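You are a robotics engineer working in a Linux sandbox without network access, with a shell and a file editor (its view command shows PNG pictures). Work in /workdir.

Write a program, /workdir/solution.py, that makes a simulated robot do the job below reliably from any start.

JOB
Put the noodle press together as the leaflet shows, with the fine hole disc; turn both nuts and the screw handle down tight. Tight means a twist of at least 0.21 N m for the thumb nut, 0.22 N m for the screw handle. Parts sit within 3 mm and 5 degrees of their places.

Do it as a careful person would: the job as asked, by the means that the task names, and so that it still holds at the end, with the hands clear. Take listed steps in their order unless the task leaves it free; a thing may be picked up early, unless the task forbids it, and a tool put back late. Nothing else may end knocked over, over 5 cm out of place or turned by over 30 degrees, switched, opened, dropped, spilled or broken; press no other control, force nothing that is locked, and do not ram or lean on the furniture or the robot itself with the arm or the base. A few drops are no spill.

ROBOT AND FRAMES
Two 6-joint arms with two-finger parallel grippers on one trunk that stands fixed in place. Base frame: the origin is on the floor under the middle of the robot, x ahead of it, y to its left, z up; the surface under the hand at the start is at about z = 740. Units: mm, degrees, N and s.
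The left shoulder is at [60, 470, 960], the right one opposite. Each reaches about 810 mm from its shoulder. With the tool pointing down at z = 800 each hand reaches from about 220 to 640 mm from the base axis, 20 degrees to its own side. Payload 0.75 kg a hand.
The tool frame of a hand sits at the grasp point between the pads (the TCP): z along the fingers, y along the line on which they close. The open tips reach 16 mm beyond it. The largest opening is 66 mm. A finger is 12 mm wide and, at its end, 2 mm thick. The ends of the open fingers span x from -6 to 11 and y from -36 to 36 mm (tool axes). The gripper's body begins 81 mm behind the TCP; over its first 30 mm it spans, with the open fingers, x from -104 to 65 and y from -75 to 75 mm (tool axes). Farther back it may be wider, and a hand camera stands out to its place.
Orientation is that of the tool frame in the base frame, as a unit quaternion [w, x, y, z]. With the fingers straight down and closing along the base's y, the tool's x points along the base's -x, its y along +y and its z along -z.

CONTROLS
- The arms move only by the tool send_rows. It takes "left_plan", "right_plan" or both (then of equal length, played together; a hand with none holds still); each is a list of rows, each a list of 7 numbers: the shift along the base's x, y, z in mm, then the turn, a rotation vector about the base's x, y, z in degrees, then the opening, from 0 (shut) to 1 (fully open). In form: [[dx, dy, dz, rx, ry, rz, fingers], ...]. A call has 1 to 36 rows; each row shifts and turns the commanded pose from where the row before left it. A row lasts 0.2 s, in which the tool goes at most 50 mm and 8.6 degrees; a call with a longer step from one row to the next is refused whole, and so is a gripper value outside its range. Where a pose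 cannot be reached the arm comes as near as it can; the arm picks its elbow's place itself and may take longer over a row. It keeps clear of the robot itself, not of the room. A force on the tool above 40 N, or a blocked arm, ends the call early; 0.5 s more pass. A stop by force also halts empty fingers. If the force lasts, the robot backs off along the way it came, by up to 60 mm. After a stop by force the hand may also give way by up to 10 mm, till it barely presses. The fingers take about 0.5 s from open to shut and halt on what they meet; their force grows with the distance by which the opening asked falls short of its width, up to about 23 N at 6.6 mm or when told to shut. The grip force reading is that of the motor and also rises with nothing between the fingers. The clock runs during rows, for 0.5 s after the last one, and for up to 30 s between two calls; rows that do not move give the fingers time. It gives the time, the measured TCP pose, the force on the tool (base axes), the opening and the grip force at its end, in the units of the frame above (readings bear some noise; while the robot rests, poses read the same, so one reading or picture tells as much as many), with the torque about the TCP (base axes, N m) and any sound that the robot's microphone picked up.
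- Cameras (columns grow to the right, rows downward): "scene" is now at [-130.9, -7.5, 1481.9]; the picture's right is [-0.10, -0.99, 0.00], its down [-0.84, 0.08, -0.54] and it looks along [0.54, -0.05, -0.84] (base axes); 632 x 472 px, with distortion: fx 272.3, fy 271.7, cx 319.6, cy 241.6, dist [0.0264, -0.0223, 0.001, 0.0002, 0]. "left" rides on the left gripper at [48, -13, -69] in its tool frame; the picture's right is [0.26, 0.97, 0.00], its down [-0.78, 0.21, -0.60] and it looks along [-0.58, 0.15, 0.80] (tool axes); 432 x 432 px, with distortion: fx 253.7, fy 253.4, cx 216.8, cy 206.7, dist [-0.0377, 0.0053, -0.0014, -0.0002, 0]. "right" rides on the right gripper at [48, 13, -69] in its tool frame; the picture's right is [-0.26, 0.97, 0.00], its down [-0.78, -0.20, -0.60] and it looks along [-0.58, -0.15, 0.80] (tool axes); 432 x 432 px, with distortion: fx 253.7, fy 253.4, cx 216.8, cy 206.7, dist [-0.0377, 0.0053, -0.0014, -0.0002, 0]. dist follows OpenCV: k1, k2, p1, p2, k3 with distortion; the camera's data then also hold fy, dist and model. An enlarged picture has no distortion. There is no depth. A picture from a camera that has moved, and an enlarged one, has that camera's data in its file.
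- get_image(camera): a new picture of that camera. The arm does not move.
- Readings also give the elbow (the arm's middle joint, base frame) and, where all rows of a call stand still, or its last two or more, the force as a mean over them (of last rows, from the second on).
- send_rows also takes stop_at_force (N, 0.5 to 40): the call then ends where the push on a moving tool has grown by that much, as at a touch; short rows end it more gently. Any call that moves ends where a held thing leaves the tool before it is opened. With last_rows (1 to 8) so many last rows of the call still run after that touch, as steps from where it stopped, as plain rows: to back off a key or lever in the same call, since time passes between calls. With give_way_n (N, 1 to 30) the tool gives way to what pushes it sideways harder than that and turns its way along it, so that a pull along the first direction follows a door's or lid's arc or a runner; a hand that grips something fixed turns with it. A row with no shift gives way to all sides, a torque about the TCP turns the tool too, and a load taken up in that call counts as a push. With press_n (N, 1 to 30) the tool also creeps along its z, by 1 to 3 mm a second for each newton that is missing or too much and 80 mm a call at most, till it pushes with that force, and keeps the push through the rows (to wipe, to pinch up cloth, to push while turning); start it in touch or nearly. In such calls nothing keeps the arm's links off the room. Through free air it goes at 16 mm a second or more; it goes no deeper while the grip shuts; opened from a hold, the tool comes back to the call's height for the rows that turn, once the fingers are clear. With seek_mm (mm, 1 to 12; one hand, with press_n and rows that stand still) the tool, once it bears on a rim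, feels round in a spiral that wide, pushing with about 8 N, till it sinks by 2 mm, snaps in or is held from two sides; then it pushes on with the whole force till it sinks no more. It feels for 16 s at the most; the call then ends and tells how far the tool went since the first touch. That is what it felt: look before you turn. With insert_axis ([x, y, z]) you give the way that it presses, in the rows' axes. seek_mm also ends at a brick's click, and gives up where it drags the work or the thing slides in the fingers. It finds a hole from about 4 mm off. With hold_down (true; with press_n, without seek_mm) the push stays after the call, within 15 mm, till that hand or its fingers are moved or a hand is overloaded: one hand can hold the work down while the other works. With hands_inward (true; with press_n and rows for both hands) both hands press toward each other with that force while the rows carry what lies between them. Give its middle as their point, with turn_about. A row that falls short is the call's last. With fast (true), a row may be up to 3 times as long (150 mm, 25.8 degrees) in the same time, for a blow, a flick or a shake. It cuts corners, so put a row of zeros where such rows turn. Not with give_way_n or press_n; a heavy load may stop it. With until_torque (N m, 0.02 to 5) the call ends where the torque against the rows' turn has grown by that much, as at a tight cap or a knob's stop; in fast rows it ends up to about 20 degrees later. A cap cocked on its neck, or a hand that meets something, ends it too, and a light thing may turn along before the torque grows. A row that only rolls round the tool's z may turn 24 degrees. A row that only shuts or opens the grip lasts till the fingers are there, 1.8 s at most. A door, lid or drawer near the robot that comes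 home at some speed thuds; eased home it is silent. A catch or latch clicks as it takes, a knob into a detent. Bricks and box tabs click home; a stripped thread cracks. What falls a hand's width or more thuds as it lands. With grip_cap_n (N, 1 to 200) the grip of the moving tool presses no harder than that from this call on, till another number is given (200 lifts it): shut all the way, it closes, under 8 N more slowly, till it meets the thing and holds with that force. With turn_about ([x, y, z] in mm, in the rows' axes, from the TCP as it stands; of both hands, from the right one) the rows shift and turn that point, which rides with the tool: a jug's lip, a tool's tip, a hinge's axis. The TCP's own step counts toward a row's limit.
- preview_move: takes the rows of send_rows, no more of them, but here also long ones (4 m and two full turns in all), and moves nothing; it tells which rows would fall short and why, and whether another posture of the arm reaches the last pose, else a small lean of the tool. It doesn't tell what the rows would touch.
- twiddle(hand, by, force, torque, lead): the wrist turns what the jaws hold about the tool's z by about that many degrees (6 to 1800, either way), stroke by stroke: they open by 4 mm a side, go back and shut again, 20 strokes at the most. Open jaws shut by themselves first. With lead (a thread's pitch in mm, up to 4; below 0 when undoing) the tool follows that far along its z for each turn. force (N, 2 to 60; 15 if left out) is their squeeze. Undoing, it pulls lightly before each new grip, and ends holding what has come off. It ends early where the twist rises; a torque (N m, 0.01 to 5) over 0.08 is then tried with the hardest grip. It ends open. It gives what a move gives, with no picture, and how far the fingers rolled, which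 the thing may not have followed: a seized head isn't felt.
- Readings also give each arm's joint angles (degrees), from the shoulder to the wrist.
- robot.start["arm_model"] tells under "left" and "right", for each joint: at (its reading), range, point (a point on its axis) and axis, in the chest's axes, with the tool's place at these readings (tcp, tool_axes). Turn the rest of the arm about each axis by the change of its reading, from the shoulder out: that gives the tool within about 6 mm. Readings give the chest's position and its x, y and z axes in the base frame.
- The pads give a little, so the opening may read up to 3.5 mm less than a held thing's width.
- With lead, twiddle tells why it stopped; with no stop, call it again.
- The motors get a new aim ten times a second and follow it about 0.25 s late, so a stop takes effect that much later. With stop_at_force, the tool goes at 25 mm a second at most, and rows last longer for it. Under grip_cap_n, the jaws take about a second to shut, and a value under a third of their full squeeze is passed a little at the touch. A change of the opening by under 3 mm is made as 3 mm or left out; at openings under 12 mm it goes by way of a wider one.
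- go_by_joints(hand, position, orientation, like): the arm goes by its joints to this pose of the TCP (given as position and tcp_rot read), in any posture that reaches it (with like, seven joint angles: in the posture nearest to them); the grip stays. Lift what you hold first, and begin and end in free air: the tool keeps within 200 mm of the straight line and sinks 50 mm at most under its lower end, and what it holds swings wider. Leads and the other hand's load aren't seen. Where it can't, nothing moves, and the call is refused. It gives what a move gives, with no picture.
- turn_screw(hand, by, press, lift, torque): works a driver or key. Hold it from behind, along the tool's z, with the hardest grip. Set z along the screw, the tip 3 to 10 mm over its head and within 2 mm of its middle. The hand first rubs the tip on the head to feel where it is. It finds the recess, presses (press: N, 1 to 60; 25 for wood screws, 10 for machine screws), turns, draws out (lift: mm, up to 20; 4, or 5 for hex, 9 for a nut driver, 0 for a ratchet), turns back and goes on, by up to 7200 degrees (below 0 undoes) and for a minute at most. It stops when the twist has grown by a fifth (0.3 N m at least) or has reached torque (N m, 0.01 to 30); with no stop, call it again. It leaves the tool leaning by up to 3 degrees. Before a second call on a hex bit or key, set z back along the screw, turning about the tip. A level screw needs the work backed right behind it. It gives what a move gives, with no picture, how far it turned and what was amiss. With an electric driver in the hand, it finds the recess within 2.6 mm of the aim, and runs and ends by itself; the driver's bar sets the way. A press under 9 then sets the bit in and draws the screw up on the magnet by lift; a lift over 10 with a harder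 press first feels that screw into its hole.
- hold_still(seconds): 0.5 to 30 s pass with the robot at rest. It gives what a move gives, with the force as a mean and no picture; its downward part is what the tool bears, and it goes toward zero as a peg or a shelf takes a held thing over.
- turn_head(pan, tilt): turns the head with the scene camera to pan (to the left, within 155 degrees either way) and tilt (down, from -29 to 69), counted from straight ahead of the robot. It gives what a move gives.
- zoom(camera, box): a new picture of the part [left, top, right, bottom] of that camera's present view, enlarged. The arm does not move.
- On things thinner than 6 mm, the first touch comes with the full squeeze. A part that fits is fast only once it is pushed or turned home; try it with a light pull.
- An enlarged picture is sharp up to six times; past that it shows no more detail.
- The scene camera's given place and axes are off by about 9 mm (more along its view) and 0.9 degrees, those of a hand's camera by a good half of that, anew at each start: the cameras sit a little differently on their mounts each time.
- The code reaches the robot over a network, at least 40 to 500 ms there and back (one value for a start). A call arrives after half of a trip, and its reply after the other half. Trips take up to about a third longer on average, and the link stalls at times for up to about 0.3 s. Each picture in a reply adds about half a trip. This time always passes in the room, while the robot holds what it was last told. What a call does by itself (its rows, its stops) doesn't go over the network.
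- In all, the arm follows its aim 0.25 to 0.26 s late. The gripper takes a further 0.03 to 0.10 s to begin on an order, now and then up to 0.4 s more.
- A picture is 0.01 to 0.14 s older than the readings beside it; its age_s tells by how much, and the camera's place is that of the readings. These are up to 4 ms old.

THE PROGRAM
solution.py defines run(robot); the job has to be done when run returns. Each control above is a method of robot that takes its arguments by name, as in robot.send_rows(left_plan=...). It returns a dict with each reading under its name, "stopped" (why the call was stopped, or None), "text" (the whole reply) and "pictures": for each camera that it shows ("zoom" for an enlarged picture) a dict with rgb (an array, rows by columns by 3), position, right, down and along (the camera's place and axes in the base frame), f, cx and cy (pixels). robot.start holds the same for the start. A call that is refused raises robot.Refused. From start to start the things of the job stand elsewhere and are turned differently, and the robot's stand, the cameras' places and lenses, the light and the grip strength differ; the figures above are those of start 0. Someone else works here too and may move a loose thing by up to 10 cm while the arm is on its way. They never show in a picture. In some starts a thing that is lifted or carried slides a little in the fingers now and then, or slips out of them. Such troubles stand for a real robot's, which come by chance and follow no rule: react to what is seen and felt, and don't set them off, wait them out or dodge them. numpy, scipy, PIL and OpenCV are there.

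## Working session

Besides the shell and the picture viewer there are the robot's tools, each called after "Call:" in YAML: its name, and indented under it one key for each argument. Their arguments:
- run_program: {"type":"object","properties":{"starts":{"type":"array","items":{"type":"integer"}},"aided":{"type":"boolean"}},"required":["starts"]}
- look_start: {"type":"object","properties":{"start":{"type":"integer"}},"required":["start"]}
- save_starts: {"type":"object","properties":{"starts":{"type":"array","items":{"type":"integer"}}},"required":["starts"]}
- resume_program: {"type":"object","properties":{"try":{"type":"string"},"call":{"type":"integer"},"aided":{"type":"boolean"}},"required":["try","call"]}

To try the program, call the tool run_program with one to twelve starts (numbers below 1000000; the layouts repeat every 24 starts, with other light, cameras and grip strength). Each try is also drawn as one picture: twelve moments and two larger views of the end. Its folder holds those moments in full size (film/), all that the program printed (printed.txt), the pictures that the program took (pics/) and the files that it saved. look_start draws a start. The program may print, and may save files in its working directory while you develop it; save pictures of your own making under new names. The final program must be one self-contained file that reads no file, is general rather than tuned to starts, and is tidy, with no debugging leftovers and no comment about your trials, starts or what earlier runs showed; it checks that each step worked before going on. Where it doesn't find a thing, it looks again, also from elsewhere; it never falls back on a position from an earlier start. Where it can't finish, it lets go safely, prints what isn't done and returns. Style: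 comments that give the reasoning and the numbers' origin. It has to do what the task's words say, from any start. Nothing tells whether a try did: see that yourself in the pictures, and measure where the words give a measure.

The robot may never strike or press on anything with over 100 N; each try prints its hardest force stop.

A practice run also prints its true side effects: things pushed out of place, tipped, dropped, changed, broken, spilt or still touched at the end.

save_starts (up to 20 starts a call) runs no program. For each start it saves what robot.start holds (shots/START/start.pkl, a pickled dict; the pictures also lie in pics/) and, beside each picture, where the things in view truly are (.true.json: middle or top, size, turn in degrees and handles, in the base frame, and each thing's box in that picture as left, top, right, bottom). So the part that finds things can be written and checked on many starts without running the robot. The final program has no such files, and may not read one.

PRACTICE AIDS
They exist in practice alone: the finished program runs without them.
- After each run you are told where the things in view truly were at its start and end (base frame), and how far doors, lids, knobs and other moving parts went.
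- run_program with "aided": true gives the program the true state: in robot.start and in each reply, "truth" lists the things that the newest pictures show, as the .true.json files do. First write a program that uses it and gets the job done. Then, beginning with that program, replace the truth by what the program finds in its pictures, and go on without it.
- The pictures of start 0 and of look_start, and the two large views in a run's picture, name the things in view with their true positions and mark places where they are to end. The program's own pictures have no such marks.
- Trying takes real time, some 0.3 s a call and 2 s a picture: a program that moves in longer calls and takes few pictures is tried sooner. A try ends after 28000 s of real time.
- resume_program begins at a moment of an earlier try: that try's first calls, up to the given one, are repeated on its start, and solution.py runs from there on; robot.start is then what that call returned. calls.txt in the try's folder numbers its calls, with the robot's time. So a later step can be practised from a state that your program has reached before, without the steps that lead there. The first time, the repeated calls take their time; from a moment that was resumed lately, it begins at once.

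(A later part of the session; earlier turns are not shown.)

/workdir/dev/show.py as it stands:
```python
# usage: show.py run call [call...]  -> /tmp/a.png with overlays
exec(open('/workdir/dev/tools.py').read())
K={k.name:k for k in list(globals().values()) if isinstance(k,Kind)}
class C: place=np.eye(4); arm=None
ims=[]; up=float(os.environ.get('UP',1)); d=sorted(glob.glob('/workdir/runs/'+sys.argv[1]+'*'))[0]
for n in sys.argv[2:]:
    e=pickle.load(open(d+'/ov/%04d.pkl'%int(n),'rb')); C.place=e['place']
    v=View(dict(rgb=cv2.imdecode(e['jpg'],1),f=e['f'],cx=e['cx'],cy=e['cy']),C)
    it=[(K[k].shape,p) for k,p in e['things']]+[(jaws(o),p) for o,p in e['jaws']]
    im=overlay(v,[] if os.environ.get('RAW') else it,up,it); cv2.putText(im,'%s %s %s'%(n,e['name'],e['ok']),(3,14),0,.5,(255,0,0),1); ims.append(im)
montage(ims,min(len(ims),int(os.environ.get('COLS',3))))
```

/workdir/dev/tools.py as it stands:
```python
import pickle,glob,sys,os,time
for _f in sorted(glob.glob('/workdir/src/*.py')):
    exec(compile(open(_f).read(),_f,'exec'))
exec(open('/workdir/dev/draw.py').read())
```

```bash
cd /workdir; grep -E '^\[(27[5-9]|28[0-9]|29[0-9]),' runs/046_start153/readings.txt | cut -c1-200; grep -n -A12 "topple at" runs/046_start153/log.txt | tail -22 | cut -c1-160; echo; tail -32 runs/046_start149/log.txt | cut -c1-170 | head -24; ls runs/046_start149/ov | tail -5; ls runs/046_start149/pics | tail -5; ls runs/046_start153/ck*
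```

```text
[275, 418.2, "left", 2, [606.0, 234.5, 790.4], [23.9, 53.6, 0.0, 56.5, -2.1, 59.5, -10.8], [5.5, -1.8, 8.4], [0.13, 0.33, -0.01], 50.1, 33.1, null]
[276, 419.8, "left", 4, [605.9, 234.5, 790.6], [23.9, 53.6, 0.0, 56.5, -2.1, 59.6, -10.8], [-10.6, 3.6, 3.3], [-0.13, -0.23, 0.02], 50.1, 32.7, null]
[277, 422.3, "left", 8, [605.0, 234.1, 811.2], [23.9, 51.9, 0.0, 55.6, -1.8, 62.4, -10.9], [-0.6, 0.2, -7.6], [-0.03, -0.18, -0.04], 50.1, 33.1, null]
[279, 431.0, "left", 36, [437.6, 408.9, 831.0], [11.7, 54.0, 0.0, 63.9, -5.2, 115.9, 66.3], [-1.9, -0.5, 0.4], [0.09, 0.17, 0.03], 50.1, 32.9, null]
[280, 432.9, "left", 6, [437.7, 405.6, 792.8], [11.6, 57.8, 0.0, 63.6, -4.0, 111.4, 66.5], [-8.8, 1.3, 1.5], [0.1, 0.2, -0.03], 50.1, 32.7, null]
[281, 434.3, "left", 2, [437.9, 405.6, 792.5], [11.6, 57.9, 0.0, 63.5, -4.0, 111.4, 66.5], [-6.4, 1.7, 2.4], [0.0, 0.07, -0.01], 65.9, 0.0, null]
[282, 438.6, "left", 16, [392.1, 329.1, 801.1], [21.1, 52.5, 0.0, 72.8, 3.6, 107.3, 74.7], [10.9, -3.9, -5.3], [0.07, 0.12, -0.05], 65.9, 0.0, null]
[283, 443.3, "left", 16, [346.5, 251.8, 808.9], [31.1, 50.1, 0.0, 75.8, 11.7, 105.3, 82.8], [9.6, -4.7, -4.4], [0.15, 0.19, -0.08], 65.9, 0.0, null]
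[284, 448.3, "left", 17, [392.0, 328.5, 820.5], [21.2, 49.9, 0.0, 73.4, 3.6, 108.9, 74.8], [-10.2, 3.2, 2.1], [-0.11, -0.24, 0.04], 65.9, 0.1, null]
[285, 452.9, "left", 16, [345.8, 252.1, 827.7], [31.1, 47.8, 0.0, 76.2, 11.8, 107.1, 83.3], [7.3, -5.3, -3.0], [0.09, 0.13, -0.07], 65.9, 0.1, null]
[286, 457.6, "left", 17, [391.6, 328.2, 838.8], [21.2, 47.8, 0.0, 73.6, 3.8, 110.8, 75.1], [-11.1, 3.7, 2.6], [-0.1, -0.19, 0.03], 65.9, 0.0, null]
[287, 462.2, "left", 16, [345.1, 250.8, 845.7], [31.2, 45.7, 0.0, 76.4, 12.2, 109.0, 84.1], [8.9, -6.2, -2.8], [0.13, 0.17, -0.06], 65.9, 0.0, null]
[288, 467.1, "left", 17, [391.2, 327.2, 856.4], [21.4, 46.2, 0.0, 73.3, 3.9, 113.2, 75.7], [-11.0, 4.6, 1.9], [-0.14, -0.22, 0.05], 65.9, 0.0, null]
[289, 471.8, "left", 16, [344.3, 249.9, 863.7], [31.4, 43.8, 0.0, 76.1, 12.2, 111.1, 84.7], [8.3, -4.1, -3.6], [0.13, 0.11, -0.07], 65.9, 0.0, null]
[290, 475.0, "left", 9, [322.7, 210.4, 869.0], [36.4, 43.5, 0.0, 75.1, 16.5, 110.6, 89.4], [0.0, 1.2, -3.8], [0.15, 0.15, -0.06], 65.9, 0.0, null]
[291, 479.6, "left", 17, [245.1, 167.8, 875.6], [46.1, 37.4, 0.0, 85.2, 23.2, 103.8, 96.0], [7.3, -6.7, -2.1], [0.14, 0.12, -0.09], 65.9, 0.0, null]
[292, 484.3, "left", 17, [200.0, 89.2, 882.4], [55.8, 41.8, 0.0, 74.9, 30.6, 104.2, 106.4], [-5.5, 8.9, 1.4], [-0.06, -0.15, 0.01], 65.9, 0.0, null]
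[293, 488.9, "left", 17, [154.2, 10.6, 889.0], [64.1, 50.2, 0.0, 57.1, 37.2, 106.8, 118.8], [-6.6, 12.5, -0.1], [-0.09, -0.16, 0.1], 65.9, 0.0, null]
[294, 496.2, "left", 31, [279.9, 469.4, 1110.6], [0.4, -25.5, 0.0, 105.2, -0.2, 100.2, 0.7], [6.1, -0.3, 4.3], [-0.05, 0.21, 0.0], 65.9, 0.1, null]
135-    [175] scene sees screw   ok sc 0.67 n 148 sur 0.1 d [ 0.4 -0.3 -0.8 -0.1  0.  -0. ] err [-3.  -8.9 -0.6] tilt 93.2/93
136-    [175] scene sees barrel  ok sc 0.84 n 142 sur 0.4 d [-1.3 -0.5  1.7 -0.  -0.   0. ] err [-3.4 -7.1  0. ] tilt 0.1/0
137-    [175] scene sees block   ok sc 0.91 n 180 sur 0.4 d [-0.9  0.6  1.5  0.   0.1  0. ]
138-    [175] scene sees disc    ok sc 0.88 n 70 sur 0.0 d [ 0.1  0.  -0.3  0.  -0.   0. ] err [  -3.3 -107.4    0.5] tilt 0.0/0
139-    [175] scene sees disc    ok sc 0.86 n 71 sur 0.0 d [ 0.2  0.1 -0.4  0.  -0.   0. ] err [-3.1 -7.5  0.5] tilt 0.1/0
140-    [175] scene sees first nut ok sc 0.87 n 51 sur 0.0 d [ 0.2 -0.1 -0.2  0.   0.   1.5] err [-2.6 -7.6  1.9] tilt 0.0/0
141-    [175] scene sees second nut ok sc 0.82 n 44 sur 0.0 d [ 0.1  0.  -0.1  0.   0.   0. ] err [-2.8 -7.4  1.9] tilt 0.0/0
142-    [175] scene sees piston  ok sc 0.79 n 134 sur 0.2 d [-0.5 -0.9  0.9 -1.3 -1.1 -1.9] err [  0.1 -10.7   0.6] tilt 103.7/103
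--
218:topple at [389.6 400.  760.7] 90.0
219-[281 t=434] TROUBLE the left hand cannot reach that far
220-topple failed the left hand cannot reach that far
221-[281 t=434]   BACK OUT
222-[282 t=439] TROUBLE there is no free way for the left hand
223-topple failed there is no free way for the left hand
224-[282 t=439]   BACK OUT
225-[283 t=443] TROUBLE there is no free way for the left hand
226-failed there is no free way for the left hand
227-[283 t=443]   BACK OUT
228-[284 t=448] TROUBLE there is no free way for the left hand
229-failed there is no free way for the left hand
230-[284 t=448]   BACK OUT

    [108] scene sees block   ok sc 0.84 n 163 sur 0.2 d [-0.7  0.2  1.2  0.   0.   0. ]
    [108] scene sees disc    ok sc 0.91 n 60 sur 0.0 d [-0.1  0.  -0.1  0.  -0.  -0. ] err [-4.1  2.6  0.5] tilt 0.0/0
    [108] scene sees disc    ok sc 0.91 n 60 sur 0.0 d [-0.1  0.1 -0.3  0.  -0.  -0.6] err [-3.4  2.4  0.5] tilt 0.0/0
    [108] scene sees first nut ok sc 0.89 n 50 sur 0.0 d [ 0.1 -0.  -0.2 -0.   0.  -0. ] err [-2.4  3.   1.9] tilt 0.0/0
    [108] scene sees second nut ok sc 0.88 n 48 sur 0.0 d [ 0.1 -0.  -0.2  0.   0.  -0.1] err [-1.4  2.5  1.9] tilt 0.0/0
    [108] scene sees piston  ok sc 0.53 n 62 sur 0.0 d [ 0.5  0.  -0.   0.2  0.1 -0.5] err [323.2 411.8   0.9] tilt 102.2/103
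== checkpoint 108 toppled t=156 cpu=68
[108 t=156] piston toppled True [775.2 473.8 757.9] [ 0.3 -0.9 -0.2] [([452.0, 62.0, 757.0], 103)]
NO MOVE
    [120] scene sees frame   ok sc 0.75 n 570 sur 0.8 d [ 1.8  0.6 -2.2 -0.  -0.  -0. ] err [-1.1  4.1 -0. ] tilt 0.2/0
    [120] scene sees bar     ok sc 0.93 n 261 sur 0.0 d [ 0.1 -0.  -0.2 -0.  -0.  -0. ] err [-0.3  1.9  6.1] tilt 0.1/0
    [120] scene sees dish    ok sc 0.80 n 289 sur 0.0 d [-0.1 -0.2  0.  -0.   0.   0. ] err [-2.8  3.1  0. ] tilt 0.1/0
    [120] scene sees screw   ok sc 0.72 n 118 sur 0.0 d [ 0.3  0.  -0.4 -0.   0.  -0. ] err [-1.2  2.3 -0.4] tilt 93.0/93
    [120] scene sees barrel  ok sc 0.81 n 147 sur 0.9 d [-1.4 -0.9  2.5 -0.   0.   0.1] err [-2.9  2.7  0. ] tilt 0.1/0
    [120] scene sees block   ok sc 0.85 n 163 sur 0.2 d [-0.7  0.2  1.2  0.   0.   0. ]
    [120] scene sees piston  ok sc 0.57 n 62 sur 0.0 d [2.9 1.1 0.1 0.1 0.  0.1] err [326.2 412.9   1. ] tilt 102.2/103
    [120] scene sees disc    ok sc 0.91 n 60 sur 0.0 d [ 0.   0.  -0.1  0.  -0.   0. ] err [-4.1  2.6  0.5] tilt 0.0/0
    [120] scene sees disc    ok sc 0.90 n 60 sur 0.0 d [ 0.   0.  -0.2  0.   0.  -0. ] err [-3.5  2.4  0.5] tilt 0.0/0
    [120] scene sees first nut ok sc 0.95 n 50 sur 0.0 d [ 0.1  0.1 -0.2 -0.   0.   0. ] err [-2.4  3.   1.9] tilt 0.0/0
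    [120] scene sees second nut ok sc 0.90 n 48 sur 0.0 d [ 0.1  0.1 -0.2  0.   0.   0.2] err [-1.5  2.5  1.9] tilt 0.0/0
Traceback (most recent call last):
  File "solution.py", line 3135, in run
    try: job.recover(True); job.survey(); topple(job,t,k); break
                                          ~~~~~~^^^^^^^^^
0085.pkl
0088.pkl
0090.pkl
0108.pkl
0120.pkl
136_zoom.png
137_zoom.json
137_zoom.png
138_zoom.json
138_zoom.png
runs/046_start153/ck_127.pkl
runs/046_start153/ck_175.pkl
runs/046_start153/ck_212.pkl
runs/046_start153/ck_250.pkl
runs/046_start153/ck_309.pkl
runs/046_start153/ck_88.pkl
```

```bash
cd /workdir; UP=1 COLS=1 python3 dev/show.py 046_start149 108 && echo ok
```

```text
ok
```

```bash
cd /workdir; ls; wc -l src/*
```

```text
dev
pics
runs
shots
solution.py
src
start0
tools
   113 src/10_geom.py
   145 src/20_shape.py
   236 src/30_parts.py
   223 src/40_fit.py
    46 src/50_kin.py
   186 src/55_belief.py
    46 src/60_room.py
   261 src/70_arm.py
    92 src/75_find.py
   261 src/80_rig.py
   446 src/85_plan.py
   386 src/87_handle.py
   129 src/88_thread.py
   359 src/90_job.py
  2929 total
```

```bash
cd /workdir; cat src/80_rig*
```

```text
# ---------------------------------------------------------------- the robot and what it knows of the table

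class Rig:
    def __init__(self, robot):
        self.robot, self.last = robot, robot.start
        self.belief, self.things = Belief(), []
        self.ghosts = []  # kinds and last poses of things that went missing since the table was last looked over
        self.near = ZONE[0, 0]  # how near to the robot the table is known to reach
        self.arms = [Arm(self, "left"), Arm(self, "right")]
        self.head = Camera(self, "scene", None, [9.0] * 3 + [0.9] * 3)

    def ask(self, name, **arguments):
        try:
            return getattr(self.robot, name)(**arguments)
        except self.robot.Refused as refusal:
            raise Trouble(f"the robot refused {name}: {refusal}") from refusal

    def call(self, name, **arguments):
        self.last = self.ask(name, **arguments)
        for arm in self.arms:
            arm.update()
        return self.last

    def other(self, arm):
        return self.arms[arm is self.arms[0]]

    # ---- looking

    def blockers(self, view, *but):
        out = [(thing.shape, thing.place) for thing in self.things if thing not in but]
        for arm in self.arms:
            if arm not in but:
                out.append((jaws(arm.opening), arm.place))
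            if arm is not view.camera.arm:
                out.append((Balls(arm.balls()[1]), np.eye(4)))
        return out

    def shown(self, view, thing):
        """How many samples of a thing that picture would show, were it where it is thought to be."""
        return len(Trace(view, thing.shape, thing.place, self.blockers(view, thing)))

    def fitted(self, view, node, start):
        view.place = view.camera.place
        shape = jaws(node.opening) if node in self.arms else node.shape
        spread, blockers = self.belief.expect(node, view.camera)[1], self.blockers(view, node)
        if start is not None:
            return refine(view, shape, start, node.place, spread, blockers, 5)
        fit = locate(view, shape, node.place, spread, blockers)
        if fit.score < 0.7:
            # The belief may be surer than it should be: a far better fit at three times the doubt overrules it.
            free = locate(view, shape, node.place, 9 * spread, blockers)
            if free.merit > max(fit.merit + 0.1, 0.5):
                return free
        return fit

    def observe(self, view, node, least=0.45, start=None):
        """Fits a thing, or an arm's own fingers, to a picture and learns from the fit if it is a good one.
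        Given a start, the fit is sought only there."""
        fit = self.fitted(view, node, start)
        good = fit.score > least and fit.count >= 12 and fit.surprise < 45
        if good:
            self.belief.take(node, view.camera, fit)
            view.place = view.camera.place
        # From above, the cross bar hides all of the frame but its base, which is too far down to tell where
        # the studs are. So the bar is fitted as well, and has the last word.
        for bar in self.things if start is None and (good or fit.count < 12) else ():
            if bar.kind is BAR and bar.parent is node:
                self.observe(view, bar, least=0.55)
        return good

    def picture(self, camera, *things, points=None):
        """A picture of these things (or of those points), wide enough for the doubt about where they are."""
        doubt = max(np.sqrt(np.trace(self.belief.between(thing, camera)[1][:3, :3])) for thing in things)
        return camera.shoot(np.vstack([thing.outline for thing in things]) if points is None else points, 5 + 2 * doubt)

    def look(self, camera, *things, points=None):
        """Gives those of the things that one new picture shows."""
        view = self.picture(camera, *things, points=points)
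        return [thing for thing in things if self.observe(view, thing)]

    def confirm(self, camera, thing):
        """Makes sure that a loose thing is still about where it was. One that has gone is forgotten."""
        was = thing.outline
        thing.loosen(flat(0.7, 0.5))
        view = self.picture(camera, thing)
        if self.observe(view, thing):
            return
        # Where the hand or its load hides most of it, the scene camera is asked.
        shown = self.shown(view, thing)
        if shown < 120 and self.look(self.head, thing) or shown < 25:
            return
        # It may have been nudged, or else it may lean on something.
        for doubt in (flat(10, 8), [0, 0, 6, 7, 7, 0]):
            thing.loosen(doubt)
            if self.observe(self.picture(camera, thing), thing, least=0.5):
                if cdist(thing.outline, was).min(1).max() < 8:
                    return
                break
        else:
            thing.refuted.append(thing.middle)
            self.forget(thing)
        raise Trouble(f"the {thing.name} is not where it was")

    def forget(self, thing):
        """Has a thing searched for anew, along with what it bears."""
        gone = [other for other in self.things if other in thing.stack]
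        self.things = [other for other in self.things if other not in gone]
        self.ghosts += [(other.kind, other.place) for other in gone if other.parent not in self.arms]
        thing.put(None, thing.place, np.zeros(6))
        thing.raised, thing.moved = 0.0, True
        for arm in self.arms:
            arm.load = None if arm.load is thing else arm.load

    def ground(self, points, stands=False):
        """How high over the table a thing would lie at each of these points; on a stand only if it is a disc."""
        out = np.zeros(len(points))
        for thing in self.things:
            x, y, _ = abs(apply(inv(thing.place), points)).T
            if thing.kind is FRAME:
                out[(x < 95) & (y < 65)] = BASE_TOP
            elif thing.kind is STAND and stands:
                out[np.hypot(x, y) < 15] = STAND_TOP
        return out

    def candidates(self, view, masks, thing, lies, zone):
        """The merit and the pose of each place at which a picture may show the thing, in one of these lies."""
        def ground(points):
            return np.maximum(thing.raised, self.ground(points, kind is DISC) * (kind is not FRAME))

        # What a thing bears has moved with it.
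        kind, borne = thing.kind, thing.stack[1:]
        blockers = self.blockers(view, thing, *borne)
        doubt = np.diag(np.square([5, 5, 0.012 * (view.eye[2] - TABLE), 1, 1, 4]))
        taken = Obstacles([(other.kind, other.place) for other in self.things
                           if other.root is not thing and other.kind is not LEAFLET])
        for place in scan(view, masks, kind, lies, ground, blockers, zone):
            carried = [(other.shape, place @ inv(thing.place) @ other.place) for other in borne]
            fit = locate(view, kind.shape, place, doubt, blockers + carried)
            shown = fit.count / max(len(Trace(view, kind.shape, fit.place, spacing=4.0, whole=True)), 1)
            merit = fit.merit * min(1, 0.35 + shown, 0.4 + colour_share(view, masks, kind, fit.place)[0])
            # The fit may float a little along the line of sight; the thing itself lies on the ground.
            lying = nudged(place, gap(place, fit.place) * (0, 0, 0, 0, 0, 1))
            middle, height = apply(fit.place, kind.shape.middle), apply(lying, kind.shape.middle)
            middle += (middle - view.eye) * (height[2] - middle[2]) / (middle[2] - view.eye[2])
            lying = shifted(lying, middle - height)
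            # Its middle is in no other thing, though its rim may seem to be, if it leans on one.
            free = taken.room(moved_balls(lying, np.r_[kind.balls, [[*kind.shape.middle, 8]]]), table=False) > -8
            if free and (view.camera.arm or all(norm(middle - point) > 12 for point in thing.refuted)):
                yield merit, lying

    def discover(self, view, things, zone=ZONE):
        """Searches a picture for things whose places are unknown or in doubt, and takes in those that it finds."""
        masks = colours(view) if things else None
        for thing in things:
            kind, known = thing.kind, thing in self.things
            found = list(self.candidates(view, masks, thing, kind.lies, zone))
            if thing.moved and kind.fallen:
                found += self.candidates(view, masks, thing, kind.fallen, zone)
            merit, best = max(found, key=rating, default=(0, None))
            # True fits score 0.5 to 0.95. It takes more to move a known thing than to find a missing one, and
            # least to find the frame, which looks like nothing else.
            enough = 0.35 if kind is FRAME else 0.55 if known else 0.45
            if merit < enough or known and norm(apply(best, kind.shape.middle) - thing.middle) < 8:
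                continue
            # Of the turns that look alike, the one nearest to its last keeps what it bears on the right side.
            turn = yaw_of(thing.place) - yaw_of(best)
            thing.put(None, best @ spun(turn - wrap(turn, kind.period or 360)), flat(25, 8))
            if thing.upside_down or thing.toppled:
                thing.loosen([0, 0, 3, 5, 5, 0])  # what has fallen may rest aslant
            self.things += [other for other in thing.stack if other not in self.things]
            self.observe(view, thing, start=thing.place)

    # ---- keeping clear

    def layout(self, but=()):
        return [(thing.kind, thing.place) for thing in self.things if thing not in but] + self.ghosts

    def obstacles(self, arm):
        return Obstacles(self.layout(but=[arm.load]), np.vstack(self.other(arm).balls()))

    def swept(self, arm, q):
        """Balls for the arm at these joint angles, with what it carries."""
        balls = list(arm.balls(q))
        if arm.load:
            balls.append(moved_balls(arm.at(q) @ arm.load.local, arm.load.kind.balls))
        return np.vstack(balls)

    def free_way(self, arm, q):
        """A path by the joints, as low as 20 mm of room on the way allows (less where it starts and ends)."""
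        def ladder(q):
            """Ever higher poses over this one: straight up while that is in reach, then by the shoulder."""
            rungs = [q]
            for _ in range(6):
                top = rungs[-1]
                higher = arm.solve(shifted(arm.at(top), 55 * UP), top)
                if higher is None:
                    by = np.clip(top[1] + 35, 0, 9)
                    higher = top + (0, -by, 0, 0, np.clip(HIGH[4] - 3 - top[4], 0, by), 0)
                rungs.append(higher)
            return rungs

        def clear(q, margin):
            tip = arm.at(q)[:3, 3]
            need = min(margin, *(room - 1.5 + margin * norm(tip - place) / 130 for room, place in ends))
            return obstacles.room(self.swept(arm, q)) > need

        obstacles = self.obstacles(arm)
        ends = [(obstacles.room(self.swept(arm, end)), arm.at(end)[:3, 3]) for end in (arm.goal, q)]
        up, down = ladder(arm.goal), ladder(q)
        # While something is missing it may be anywhere, so the hand first rises over the tallest of the things.
        lowest = sum(arm.at(rung)[2, 3] < TABLE + 300 for rung in up[:-1]) if self.ghosts else 0
        for margin in (20, 10, 4):
            for first, last in sorted(itertools.product(range(lowest, 7), range(7)), key=sum):
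                stops = up[:first + 1] + down[last::-1]
                if all(clear(point, margin) for point in arm.eased(stops, 14)):
                    return arm.eased(stops, margin + 8 if arm.load else margin + 18)
        return None

    def back_out(self, arm):
        """Takes a hand that cannot rise to where it can: straight back or sideways, whichever has the most room."""
        def room(way):
            shifts = [way * k / 8 for k in range(1, 9)] + [way + 30 * UP, way + 60 * UP]
            joints = [arm.solve(shifted(tool, by), arm.goal) for by in shifts]
            return sum(-99 if q is None else -np.exp(-obstacles.room(self.swept(arm, q)) / 4) for q in joints)

        tool, obstacles = arm.at(arm.goal), self.obstacles(arm)
        ways = [length * way for length in (45, 90) for way in (-tool[:3, 2], UP, *unit(ring_of(1, 0.1, 12)))]
        arm.glide(shifted(tool, max(ways, key=room)), 6)

    def travel(self, arm, q):
        path = self.free_way(arm, q)
        if path is None:
            self.back_out(arm)
            path = self.free_way(arm, q)
        if path is None:
            raise Trouble(f"there is no free way for the {arm.hand} hand")
        arm.follow(path)

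    def park(self, arm):
        if abs(arm.goal - PARK).max() > 8:
            self.travel(arm, PARK)

    # ---- choosing poses

    def vantage(self, arm, points, distance, rolls=range(-150, 151, 30), but=None):
        """Joint angles at which the hand's camera has the best sight of the points, past the open fingers.
        Where tall things leave no room at that distance, it looks from farther off or more from the side."""
        obstacles, best, point = self.obstacles(arm), (np.inf, None), points.mean(0)
        blockers = [(thing.shape, thing.place) for thing in self.things if thing is not but]
        for times, aside, tilt, roll in itertools.product((1, 1.3, 1.65), (0, -35, 35), (0, 15, 30, 45), rolls):
            cost = 4 * (times - 1) + abs(aside) / 50 + tilt / 30
            if cost < best[0] and (tilt or not aside):
                turn = rot((0, 0, bearing(point - arm.link.shoulder) + aside)) @ rot((0, 180 - tilt, 0)) @ rot((0, 0, roll))
                tool = pose(point - turn @ apply(arm.camera.local, unit((0, -0.22, 1)) * distance * times), turn)
                cost += arm.strain([tool], obstacles, least=25)
                if cost < best[0]:
                    cost += 5 * hidden(points, (tool @ arm.camera.local)[:3, 3], blockers).mean()
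                    best = min(best, (cost, arm.solve(tool)), key=rating)
        return best[1]
```

```bash
cd /workdir; cat src/50_kin* src/60_room* src/70_arm*
```

```text
# ---------------------------------------------------------------- kinematics

class Linkage:
    """Closed-form kinematics of one arm. The left arm mirrors the right; its three roll angles are negated."""

    def __init__(self, start, hand):
        model = start["arm_model"][hand]
        points = np.array(model["point"], float)
        self.mirror = np.array([1, 1, 1, 1, 1, 1] if hand == "right" else [-1, 1, 1, -1, 1, -1], float)
        self.shoulder = points[1] + start["chest position"]
        upper = points[3] - points[1]
        self.upper, self.fore = norm(upper), norm(points[5] - points[3])
        self.tool = norm(model["tcp"] - points[5])
        self.crank = np.degrees(np.arctan2(norm(upper[:2]), upper[2])) - model["at"][1]
        self.limits = np.delete(np.array(model["range"], float), 2, 0)

    def chain(self, q):
        """Elbow, wrist and tool pose."""
        waist = rot((0, 0, q[0]))
        elbow = self.shoulder + waist @ rot((0, q[1] + self.crank, 0)) @ UP * self.upper
        turn = waist @ rot((0, q[1] + q[2], 0))
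        wrist = elbow + turn[:, 2] * self.fore
        turn = turn @ rot((0, 0, q[3])) @ rot((0, q[4], 0)) @ rot((0, 0, q[5]))
        return elbow, wrist, pose(wrist + turn[:, 2] * self.tool, turn)

    def forward(self, q):
        return self.chain(q)[2]

    def inverse(self, tool, near=None):
        """The elbow-up joint angles, with the wrist bent forward; None where the arm is too short."""
        x, y, z = tool[:3, 3] - tool[:3, 2] * self.tool - self.shoulder
        out, span = np.hypot(x, y), np.sqrt(x * x + y * y + z * z)
        bend = (span ** 2 - self.upper ** 2 - self.fore ** 2) / (2 * self.upper * self.fore)
        if abs(bend) > 1:
            return None
        bend = np.arccos(bend)
        lean = np.arctan2(out, z) - np.arctan2(self.fore * np.sin(bend), self.upper + self.fore * np.cos(bend))
        q = np.degrees([np.arctan2(y, x), lean, bend, 0, 0, 0]) + (0, -self.crank, self.crank, 0, 0, 0)
        rest = (rot((0, 0, q[0])) @ rot((0, q[1] + q[2], 0))).T @ tool[:3, :3]
        q[3:] = np.degrees([np.arctan2(rest[1, 2], rest[0, 2]), np.arccos(np.clip(rest[2, 2], -1, 1)),
                            np.arctan2(rest[2, 1], -rest[2, 0])])
        if near is not None:
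            q[5] = near[5] + wrap(q[5] - near[5])
        return q


# ---------------------------------------------------------------- keeping clear

def moved_balls(place, balls):
    return np.c_[apply(place, balls[:, :3]), balls[:, 3]]


PLATFORM = slab((-300, -700, 780), (195, 700, 838))  # what the arms are bolted to
BERTH = {PISTON: 4.0}  # more room round what a mere brush would topple


class Obstacles:
    """The table, the robot's platform, the bulk of some things, and some balls (the other arm)."""

    def __init__(self, things, balls=None):
        blocks = [(place @ pose(block[:3]), block[3:] + (0, 0, 0, BERTH.get(kind, 0), 0))
                  for kind, place in things for block in kind.bulk]
        blocks.append((pose(PLATFORM[:3]), PLATFORM[3:]))
        back = np.array([inv(place) for place, _ in blocks]).reshape(-1, 4, 4)
        self.turns, self.shifts = back[:, :3, :3], back[:, :3, 3]
        self.sizes = np.array([size for _, size in blocks]).reshape(-1, 5)
        self.centres = np.array([place[:3, 3] for place, _ in blocks]).reshape(-1, 3)
        self.radii = np.hypot(np.hypot(*self.sizes[:, :2].T) + self.sizes[:, 3], self.sizes[:, 2])
        self.balls = balls

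    def room(self, balls, table=True, enough=40.0):
        """The least gap between the balls and any obstacle, up to enough."""
        points, radius = balls[:, :3], balls[:, 3]
        least = min(enough, (points[:, 2] - radius).min() - TABLE) if table else enough
        low, high = (points - radius[:, None]).min(0), (points + radius[:, None]).max(0)
        near = np.linalg.norm(self.centres - self.centres.clip(low, high), axis=1) < self.radii + enough
        if near.any():
            hx, hy, hz, r, wall = self.sizes[near].T[:, :, None]
            x, y, z = np.abs(self.turns[near] @ points.T + self.shifts[near][:, :, None]).transpose(1, 0, 2)
            x, y, z = x - hx, y - hy, z - hz
            out = np.hypot(x.clip(0), y.clip(0)) + np.minimum(np.maximum(x, y), 0) - r
            out = np.maximum(out, -out - wall)
            distance = np.hypot(out.clip(0), z.clip(0)) + np.minimum(np.maximum(out, z), 0)
            least = min(least, (distance - radius).min())
        if self.balls is not None:
            other = self.balls[:, :3]
            other = self.balls[np.linalg.norm(other - other.clip(low, high), axis=1) < self.balls[:, 3] + enough]
            if len(other):
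                least = min(least, (cdist(points, other[:, :3]) - radius[:, None] - other[:, 3]).min())
        return float(least)


# ---------------------------------------------------------------- moving one arm

class Trouble(Exception):
    """A step did not work as it should."""


class WrongDisc(Trouble):
    """Seen from near, the disc is not the one with the fine holes."""


# Joint ranges, less a margin for the friction: a command out of reach would be cut short without notice.
LOW, HIGH = np.array([-120, -60, 28, -120, 8, -170.0]), np.array([120, 70, 165, 120, 122, 170.0])
PARK = np.array([0, -25, 105, 0, 100, 0.0])  # high at its own side, out of the scene camera's way
JOINT_ERROR = [1.0, 0.6, 0.8, 2.5, 1.7, 1.5]  # standard deviation of true angle less reading
STRAY = np.array([1.5, 1.5, 1.5, 0.3, 0.3, 0.3])  # the rest of the error, which changes over some 60 degrees of travel
RUN_UP = np.array([0.45, 0.68, 0.6, 0.68, 0.75, 1.2])  # the last stretch of a fine move: 3 to 5 mm for each joint
# The bar weighs 6 N, nearly the payload, and the barrel 2.5 N. With the middle of the hand some 25 mm farther
# from the shoulder than this, that joint no longer lifts them.
CARRY = {BAR: 550.0, BARREL: 625.0}


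def spare(q):
    """How far the joints are from the ends of their ranges."""
    return np.minimum(q - LOW, HIGH - q).min()


class Arm(Node):
    """Where the hand truly is, and how to get it somewhere in spite of the joints' friction.

    Friction acts like play: a joint moves only while its command is a whole band ahead of it. goal is where
    the joints are meant to be and pull is how far the command is ahead of that, in bands.
    """

    def __init__(self, rig, hand):
        self.rig, self.hand, self.link = rig, hand, Linkage(rig.last, hand)
        self.belief, self.parent, self.slots = rig.belief, None, rig.belief.add(self, 15)
        self.belief.spread[self.slots, self.slots] = np.diag(np.square([*JOINT_ERROR, 1.5, 1.5, 1.5, *STRAY]))
        self.errors = np.zeros(15)  # of six joints, of the shoulder's place, and the stray part
        self.q = self.joints
        self.update()
        self.goal, self.pull = self.q, np.zeros(6)
        self.order, self.load, self.held = WIDEST, None, None  # the opening asked for; what it carries, and by which grip
        self.shunned = np.zeros((0, 6))  # joint angles at which something went wrong
        self.camera = Camera(rig, hand, self, [3.5] * 3 + [0.35] * 3)

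    # ---- where it is

    def reading(self, name):
        return self.rig.last[f"{self.hand}_{name}"]

    @property
    def joints(self):
        return np.delete(self.reading("joint angles"), 2) * self.link.mirror

    @property
    def twist(self):
        """The torque against turning clockwise, with the wrist's own friction in it."""
        return -self.read[:3, 2] @ self.reading("torque")

    @property
    def opening(self):
        return round(max(self.reading("opening"), 0) * 2) / 2

    @property
    def hold(self):
        """Its grip, as the load was last seen to lie in it."""
        return self.held._replace(hold=inv(self.load.local))

    def update(self):
        self.called = pose(self.reading("position"), Rotation.from_quat(np.roll(self.reading("tcp_rot"), -1)).as_matrix())
        self.note(self.called)

    def note(self, read):
        # The pose is given more finely than the joint angles are.
        q = self.link.inverse(read, self.joints)
        q = self.joints if q is None else q
        keep = np.exp(-max(norm((q - self.q) * (1, 1, 1, 1, 1, 0.3)) - 0.15, 0) / 60)
        stray = slice(self.slots.stop - 6, self.slots.stop)
        self.belief.spread[stray] *= keep
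        self.belief.spread[:, stray] *= keep
        self.belief.spread[stray, stray] += np.diag(STRAY ** 2) * (1 - keep ** 2)
        self.errors[9:] *= keep
        self.read, self.q = read, q
        self.correct(0)

    def correct(self, by):
        self.errors += by
        self.local = self.at(self.q)

    def rates(self):
        joints = [gap(self.local, self.at(self.q + step)) * 100 for step in np.eye(6) / 100]
        return np.c_[np.transpose(joints), np.eye(6, 3), np.eye(6)]

    @property
    def _rest(self):
        return self.errors[9:] + np.r_[self.errors[6:9], 0, 0, 0]

    def at(self, q):
        """The true pose of the tool at these readings."""
        return nudged(self.link.forward(q + self.errors[:6]), self._rest)

    def solve(self, tool, near=None):
        """The readings at which the tool truly has this pose; None if they are out of range."""
        q = self.link.inverse(nudged(tool, -self._rest), near)
        return q - self.errors[:6] if q is not None and spare(q - self.errors[:6]) > 0 else None

    def reach(self, tool, near=None):
        q = self.solve(tool, near)
        if q is None:
            raise Trouble(f"the {self.hand} hand cannot reach that far")
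        return q

    def balls(self, q=None, opening=None):
        """Balls that fill the fingers, and those that fill the rest of the hand and the forearm."""
        elbow, wrist, tool = self.link.chain((self.q if q is None else q) + self.errors[:6])
        tool = nudged(tool, self._rest)
        fingers, body = hand_balls(self.hand, self.opening if opening is None else opening)
        forearm = np.c_[np.linspace(elbow, wrist, 7), np.full(7, 40)]
        return moved_balls(tool, fingers), np.r_[moved_balls(tool, body), forearm]

    def overreach(self, tool, load):
        """The level shift that brings the hand near enough to its shoulder to lift a load of that kind."""
        inward = (self.link.shoulder - apply(tool, (0, 0, -100))) * (1, 1, 0)
        return unit(inward) * max(norm(inward) - CARRY.get(load, np.inf), 0)

    def strain(self, tools, obstacles, opening=WIDEST, least=3.0, load=None):
        """How awkward it is for the hand to go through these poses, with a load of that kind; infinite if it cannot."""
        if load in CARRY and any(norm(self.overreach(tool, load)) > 1 for tool in tools):
            return np.inf
        joints = [self.solve(tool) for tool in tools]
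        if any(q is None for q in joints) or np.ptp(joints, axis=0).max() > 60:
            return np.inf
        # Under the bar the elbow stays more bent, or the load would read as a blow.
        play, room = spare(np.array(joints) - (0, 0, 18 * (load is BAR), 0, 0, 0)), np.inf
        for q in joints[::-1]:
            fingers, body = self.balls(q, opening)
            # The bulky part of the hand is known less well than the fingers, and swings wider.
            room = min(room, obstacles.room(fingers, table=False), obstacles.room(body) - 5)
            if room < least or play < 2.5:
                return np.inf
        mishaps = (cdist(self.shunned, joints, "chebyshev").min(1) < 12).sum()
        return 4 / (room + 1 - least) ** 0.7 + 6 / play + abs(joints[0][3]) / 80 + abs(joints[0][5]) / 500 + mishaps ** 2

    # ---- moving

    def _send(self, rows, **options):
        """Plays the rows; gives the reason for a stop, if there was one."""
        for first in range(0, len(rows), 36):
            plan = [[*map(float, row), self.order / WIDEST] for row in rows[first:first + 36]]
            stopped = self.rig.call("send_rows", **{self.hand + "_plan": plan}, **options)["stopped"]
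            if stopped:
                self.forget_command()
                if "held thing left" in stopped:
                    if self.load:
                        self.rig.forget(self.load)
                    raise Trouble("a thing slipped out of the fingers")
                return stopped
        return None

    def slack(self, q):
        """How far each joint sags, and half its play. At the shoulder both grow with the load, so with the reach."""
        _, wrist, tool = self.link.chain(q)
        load = norm((wrist + 90 * tool[:3, 2] - self.link.shoulder)[:2]) / 500
        return (np.array([0, 1.45 * load + 0.15, 0.25, 0, -0.08, 0]),
                np.array([0.14, 0.77 * load + 0.45, 0.43, 0.16, 0.18, 0.14]))

    def command(self, q):
        sag, band = self.slack(q)
        return self.link.forward(q - sag + self.pull * band)

    def forget_command(self):
        """For when the robot has set the command to the measured pose."""
        sag, band = self.slack(self.q)
        self.goal, self.pull = self.q, (sag / band).clip(-1, 1)

    def follow(self, path, learn=1.0, **options):
        """Takes the joints along the path, a row for each point. Of what they then still lack, the share learn
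        is put down to the command, so that the next move makes up for it; in touch with something that is 0."""
        aim, mark, rows = self.command(self.goal), self.goal, []
        for q in path:
            moves = abs(q - mark) > 0.06
            self.pull, mark = np.where(moves, np.sign(q - mark), self.pull), np.where(moves, q, mark)
            step, aim = gap(aim, self.command(q)), self.command(q)
            # The force is reckoned from the joints' torques. The straighter the arm, the more of it their drag
            # and a load make, till a brisk move is stopped as if it had met something.
            longest = np.interp(q[2] - 20 * bool(self.load), (30, 75), (8, 49))
            count = int(max(norm(step[:3]) / longest, norm(step[3:]) / (23.5 if options.get("fast") else 8.5))) + 1
            rows += [step / count] * count
        idle = abs(np.diff([self.goal, *path], axis=0)).sum(0) < 0.15
        self.goal = path[-1]
        stopped = self._send(rows + [np.zeros(6)], **options)
        if stopped and "torque grew" not in stopped:
            raise Trouble(f"the {self.hand} hand met something")
        if not stopped:
            lack = learn * (self.goal - self.q)
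            self.goal, self.pull = self.goal - lack, (self.pull + idle * lack / self.slack(self.q)[1]).clip(-1, 1)
        return stopped

    def eased(self, stops, pace=36.0):
        """A path through these joint angles that starts and ends gently, at most pace mm a row."""
        stops = np.array(stops)
        lengths = [max(norm(gap(self.at(a), self.at(b))[:3]) / pace, abs(b - a).max() / (pace / 5), 1e-6)
                   for a, b in zip(stops, stops[1:])]
        marks = np.r_[0, np.cumsum(lengths)]
        count = int(marks[-1]) + 3
        speed = np.minimum(np.minimum(np.arange(count), np.arange(count)[::-1]) + 0.7, 3)
        along = np.cumsum(speed) / speed.sum() * marks[-1]
        return np.transpose([np.interp(along, marks, column) for column in stops.T])

    def line(self, tool, pace):
        """The joint angles along the straight line from where the hand is meant to be to this pose."""
        start, path = self.at(self.goal), [self.goal]
        way = gap(start, tool)
        count = int(max(norm(way[:3]), 3 * norm(way[3:])) / pace) + 1
        for k in range(count):
            path.append(self.reach(nudged(start, way * (k + 1) / count), path[-1]))
        return path[1:]

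    def glide(self, tool, pace=8.0, learn=1.0, **options):
        return self.follow(self.line(tool, pace), learn, **options)

    def settle(self, tool, onward=-10 * UP, within=0.7):
        """Comes to rest at a pose nearby, each joint arriving the way that it has to go on: then the friction
        is the same each time, and the stroke onward runs straight."""
        q = self.reach(tool, self.goal)
        stroke = (self.reach(shifted(tool, onward), q) - q) / norm(onward)
        back = RUN_UP * np.where(abs(stroke) > 0.006, np.sign(stroke), (-1, 1, 1, 1, -1, -1)) + 3 * stroke
        # Slowing down keeps the joints from overshooting. The motors ignore a change of aim under some 0.4 mm or
        # degrees, so the wrist wiggles to make the last, short steps count.
        run_up = [q - share * back + (0, 0, 0, 0, 0, wiggle)
                  for share, wiggle in zip((1, 1, 0.8, 0.55, 0.33, 0.17, 0.06, 0), (1.3, 0) * 4)]
        # Each try lands about half a millimetre off by chance, so what is learnt is the mean over the tries.
        for tries in range(9):
            self.follow([*self.eased([self.goal, run_up[0]], 15)[1:], *run_up], max(1 / (tries + 1), 0.3))
            if norm(gap(self.place, tool) * (1, 1, 0.4, 0.7, 0.7, 0.4)) < within * (1 + tries / 8):
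                break

    def push(self, tool, pace=3.0):
        """Goes for a pose that may lie beyond a touch; gives the shift that the hand is then short of it."""
        self.glide(tool, pace, learn=0)
        return gap(self.place, tool)[:3]

    def relax(self):
        """Takes the command back to where the hand is, so that it presses on nothing."""
        step, self.goal = gap(self.command(self.goal), self.command(self.q)), self.q
        self._send([step / 4] * 4)

    def rest(self):
        """Takes the command to the middle of the joints' play, where they do not creep."""
        aim, self.pull = self.command(self.goal), np.zeros(6)
        self._send([gap(aim, self.command(self.goal)) / 2] * 2)

    def roll(self, to, fast=False, **options):
        """Turns the wrist alone, to that angle."""
        count = int(abs(to - self.goal[5]) / (23 if fast else 8.3)) + 1
        return self.follow(np.linspace(self.goal, [*self.goal[:5], to], count + 1)[1:], fast=fast, **options)

    def grip(self, opening):
        if opening != self.order:
            self.order = opening
            self._send([np.zeros(6)] * 2)
```

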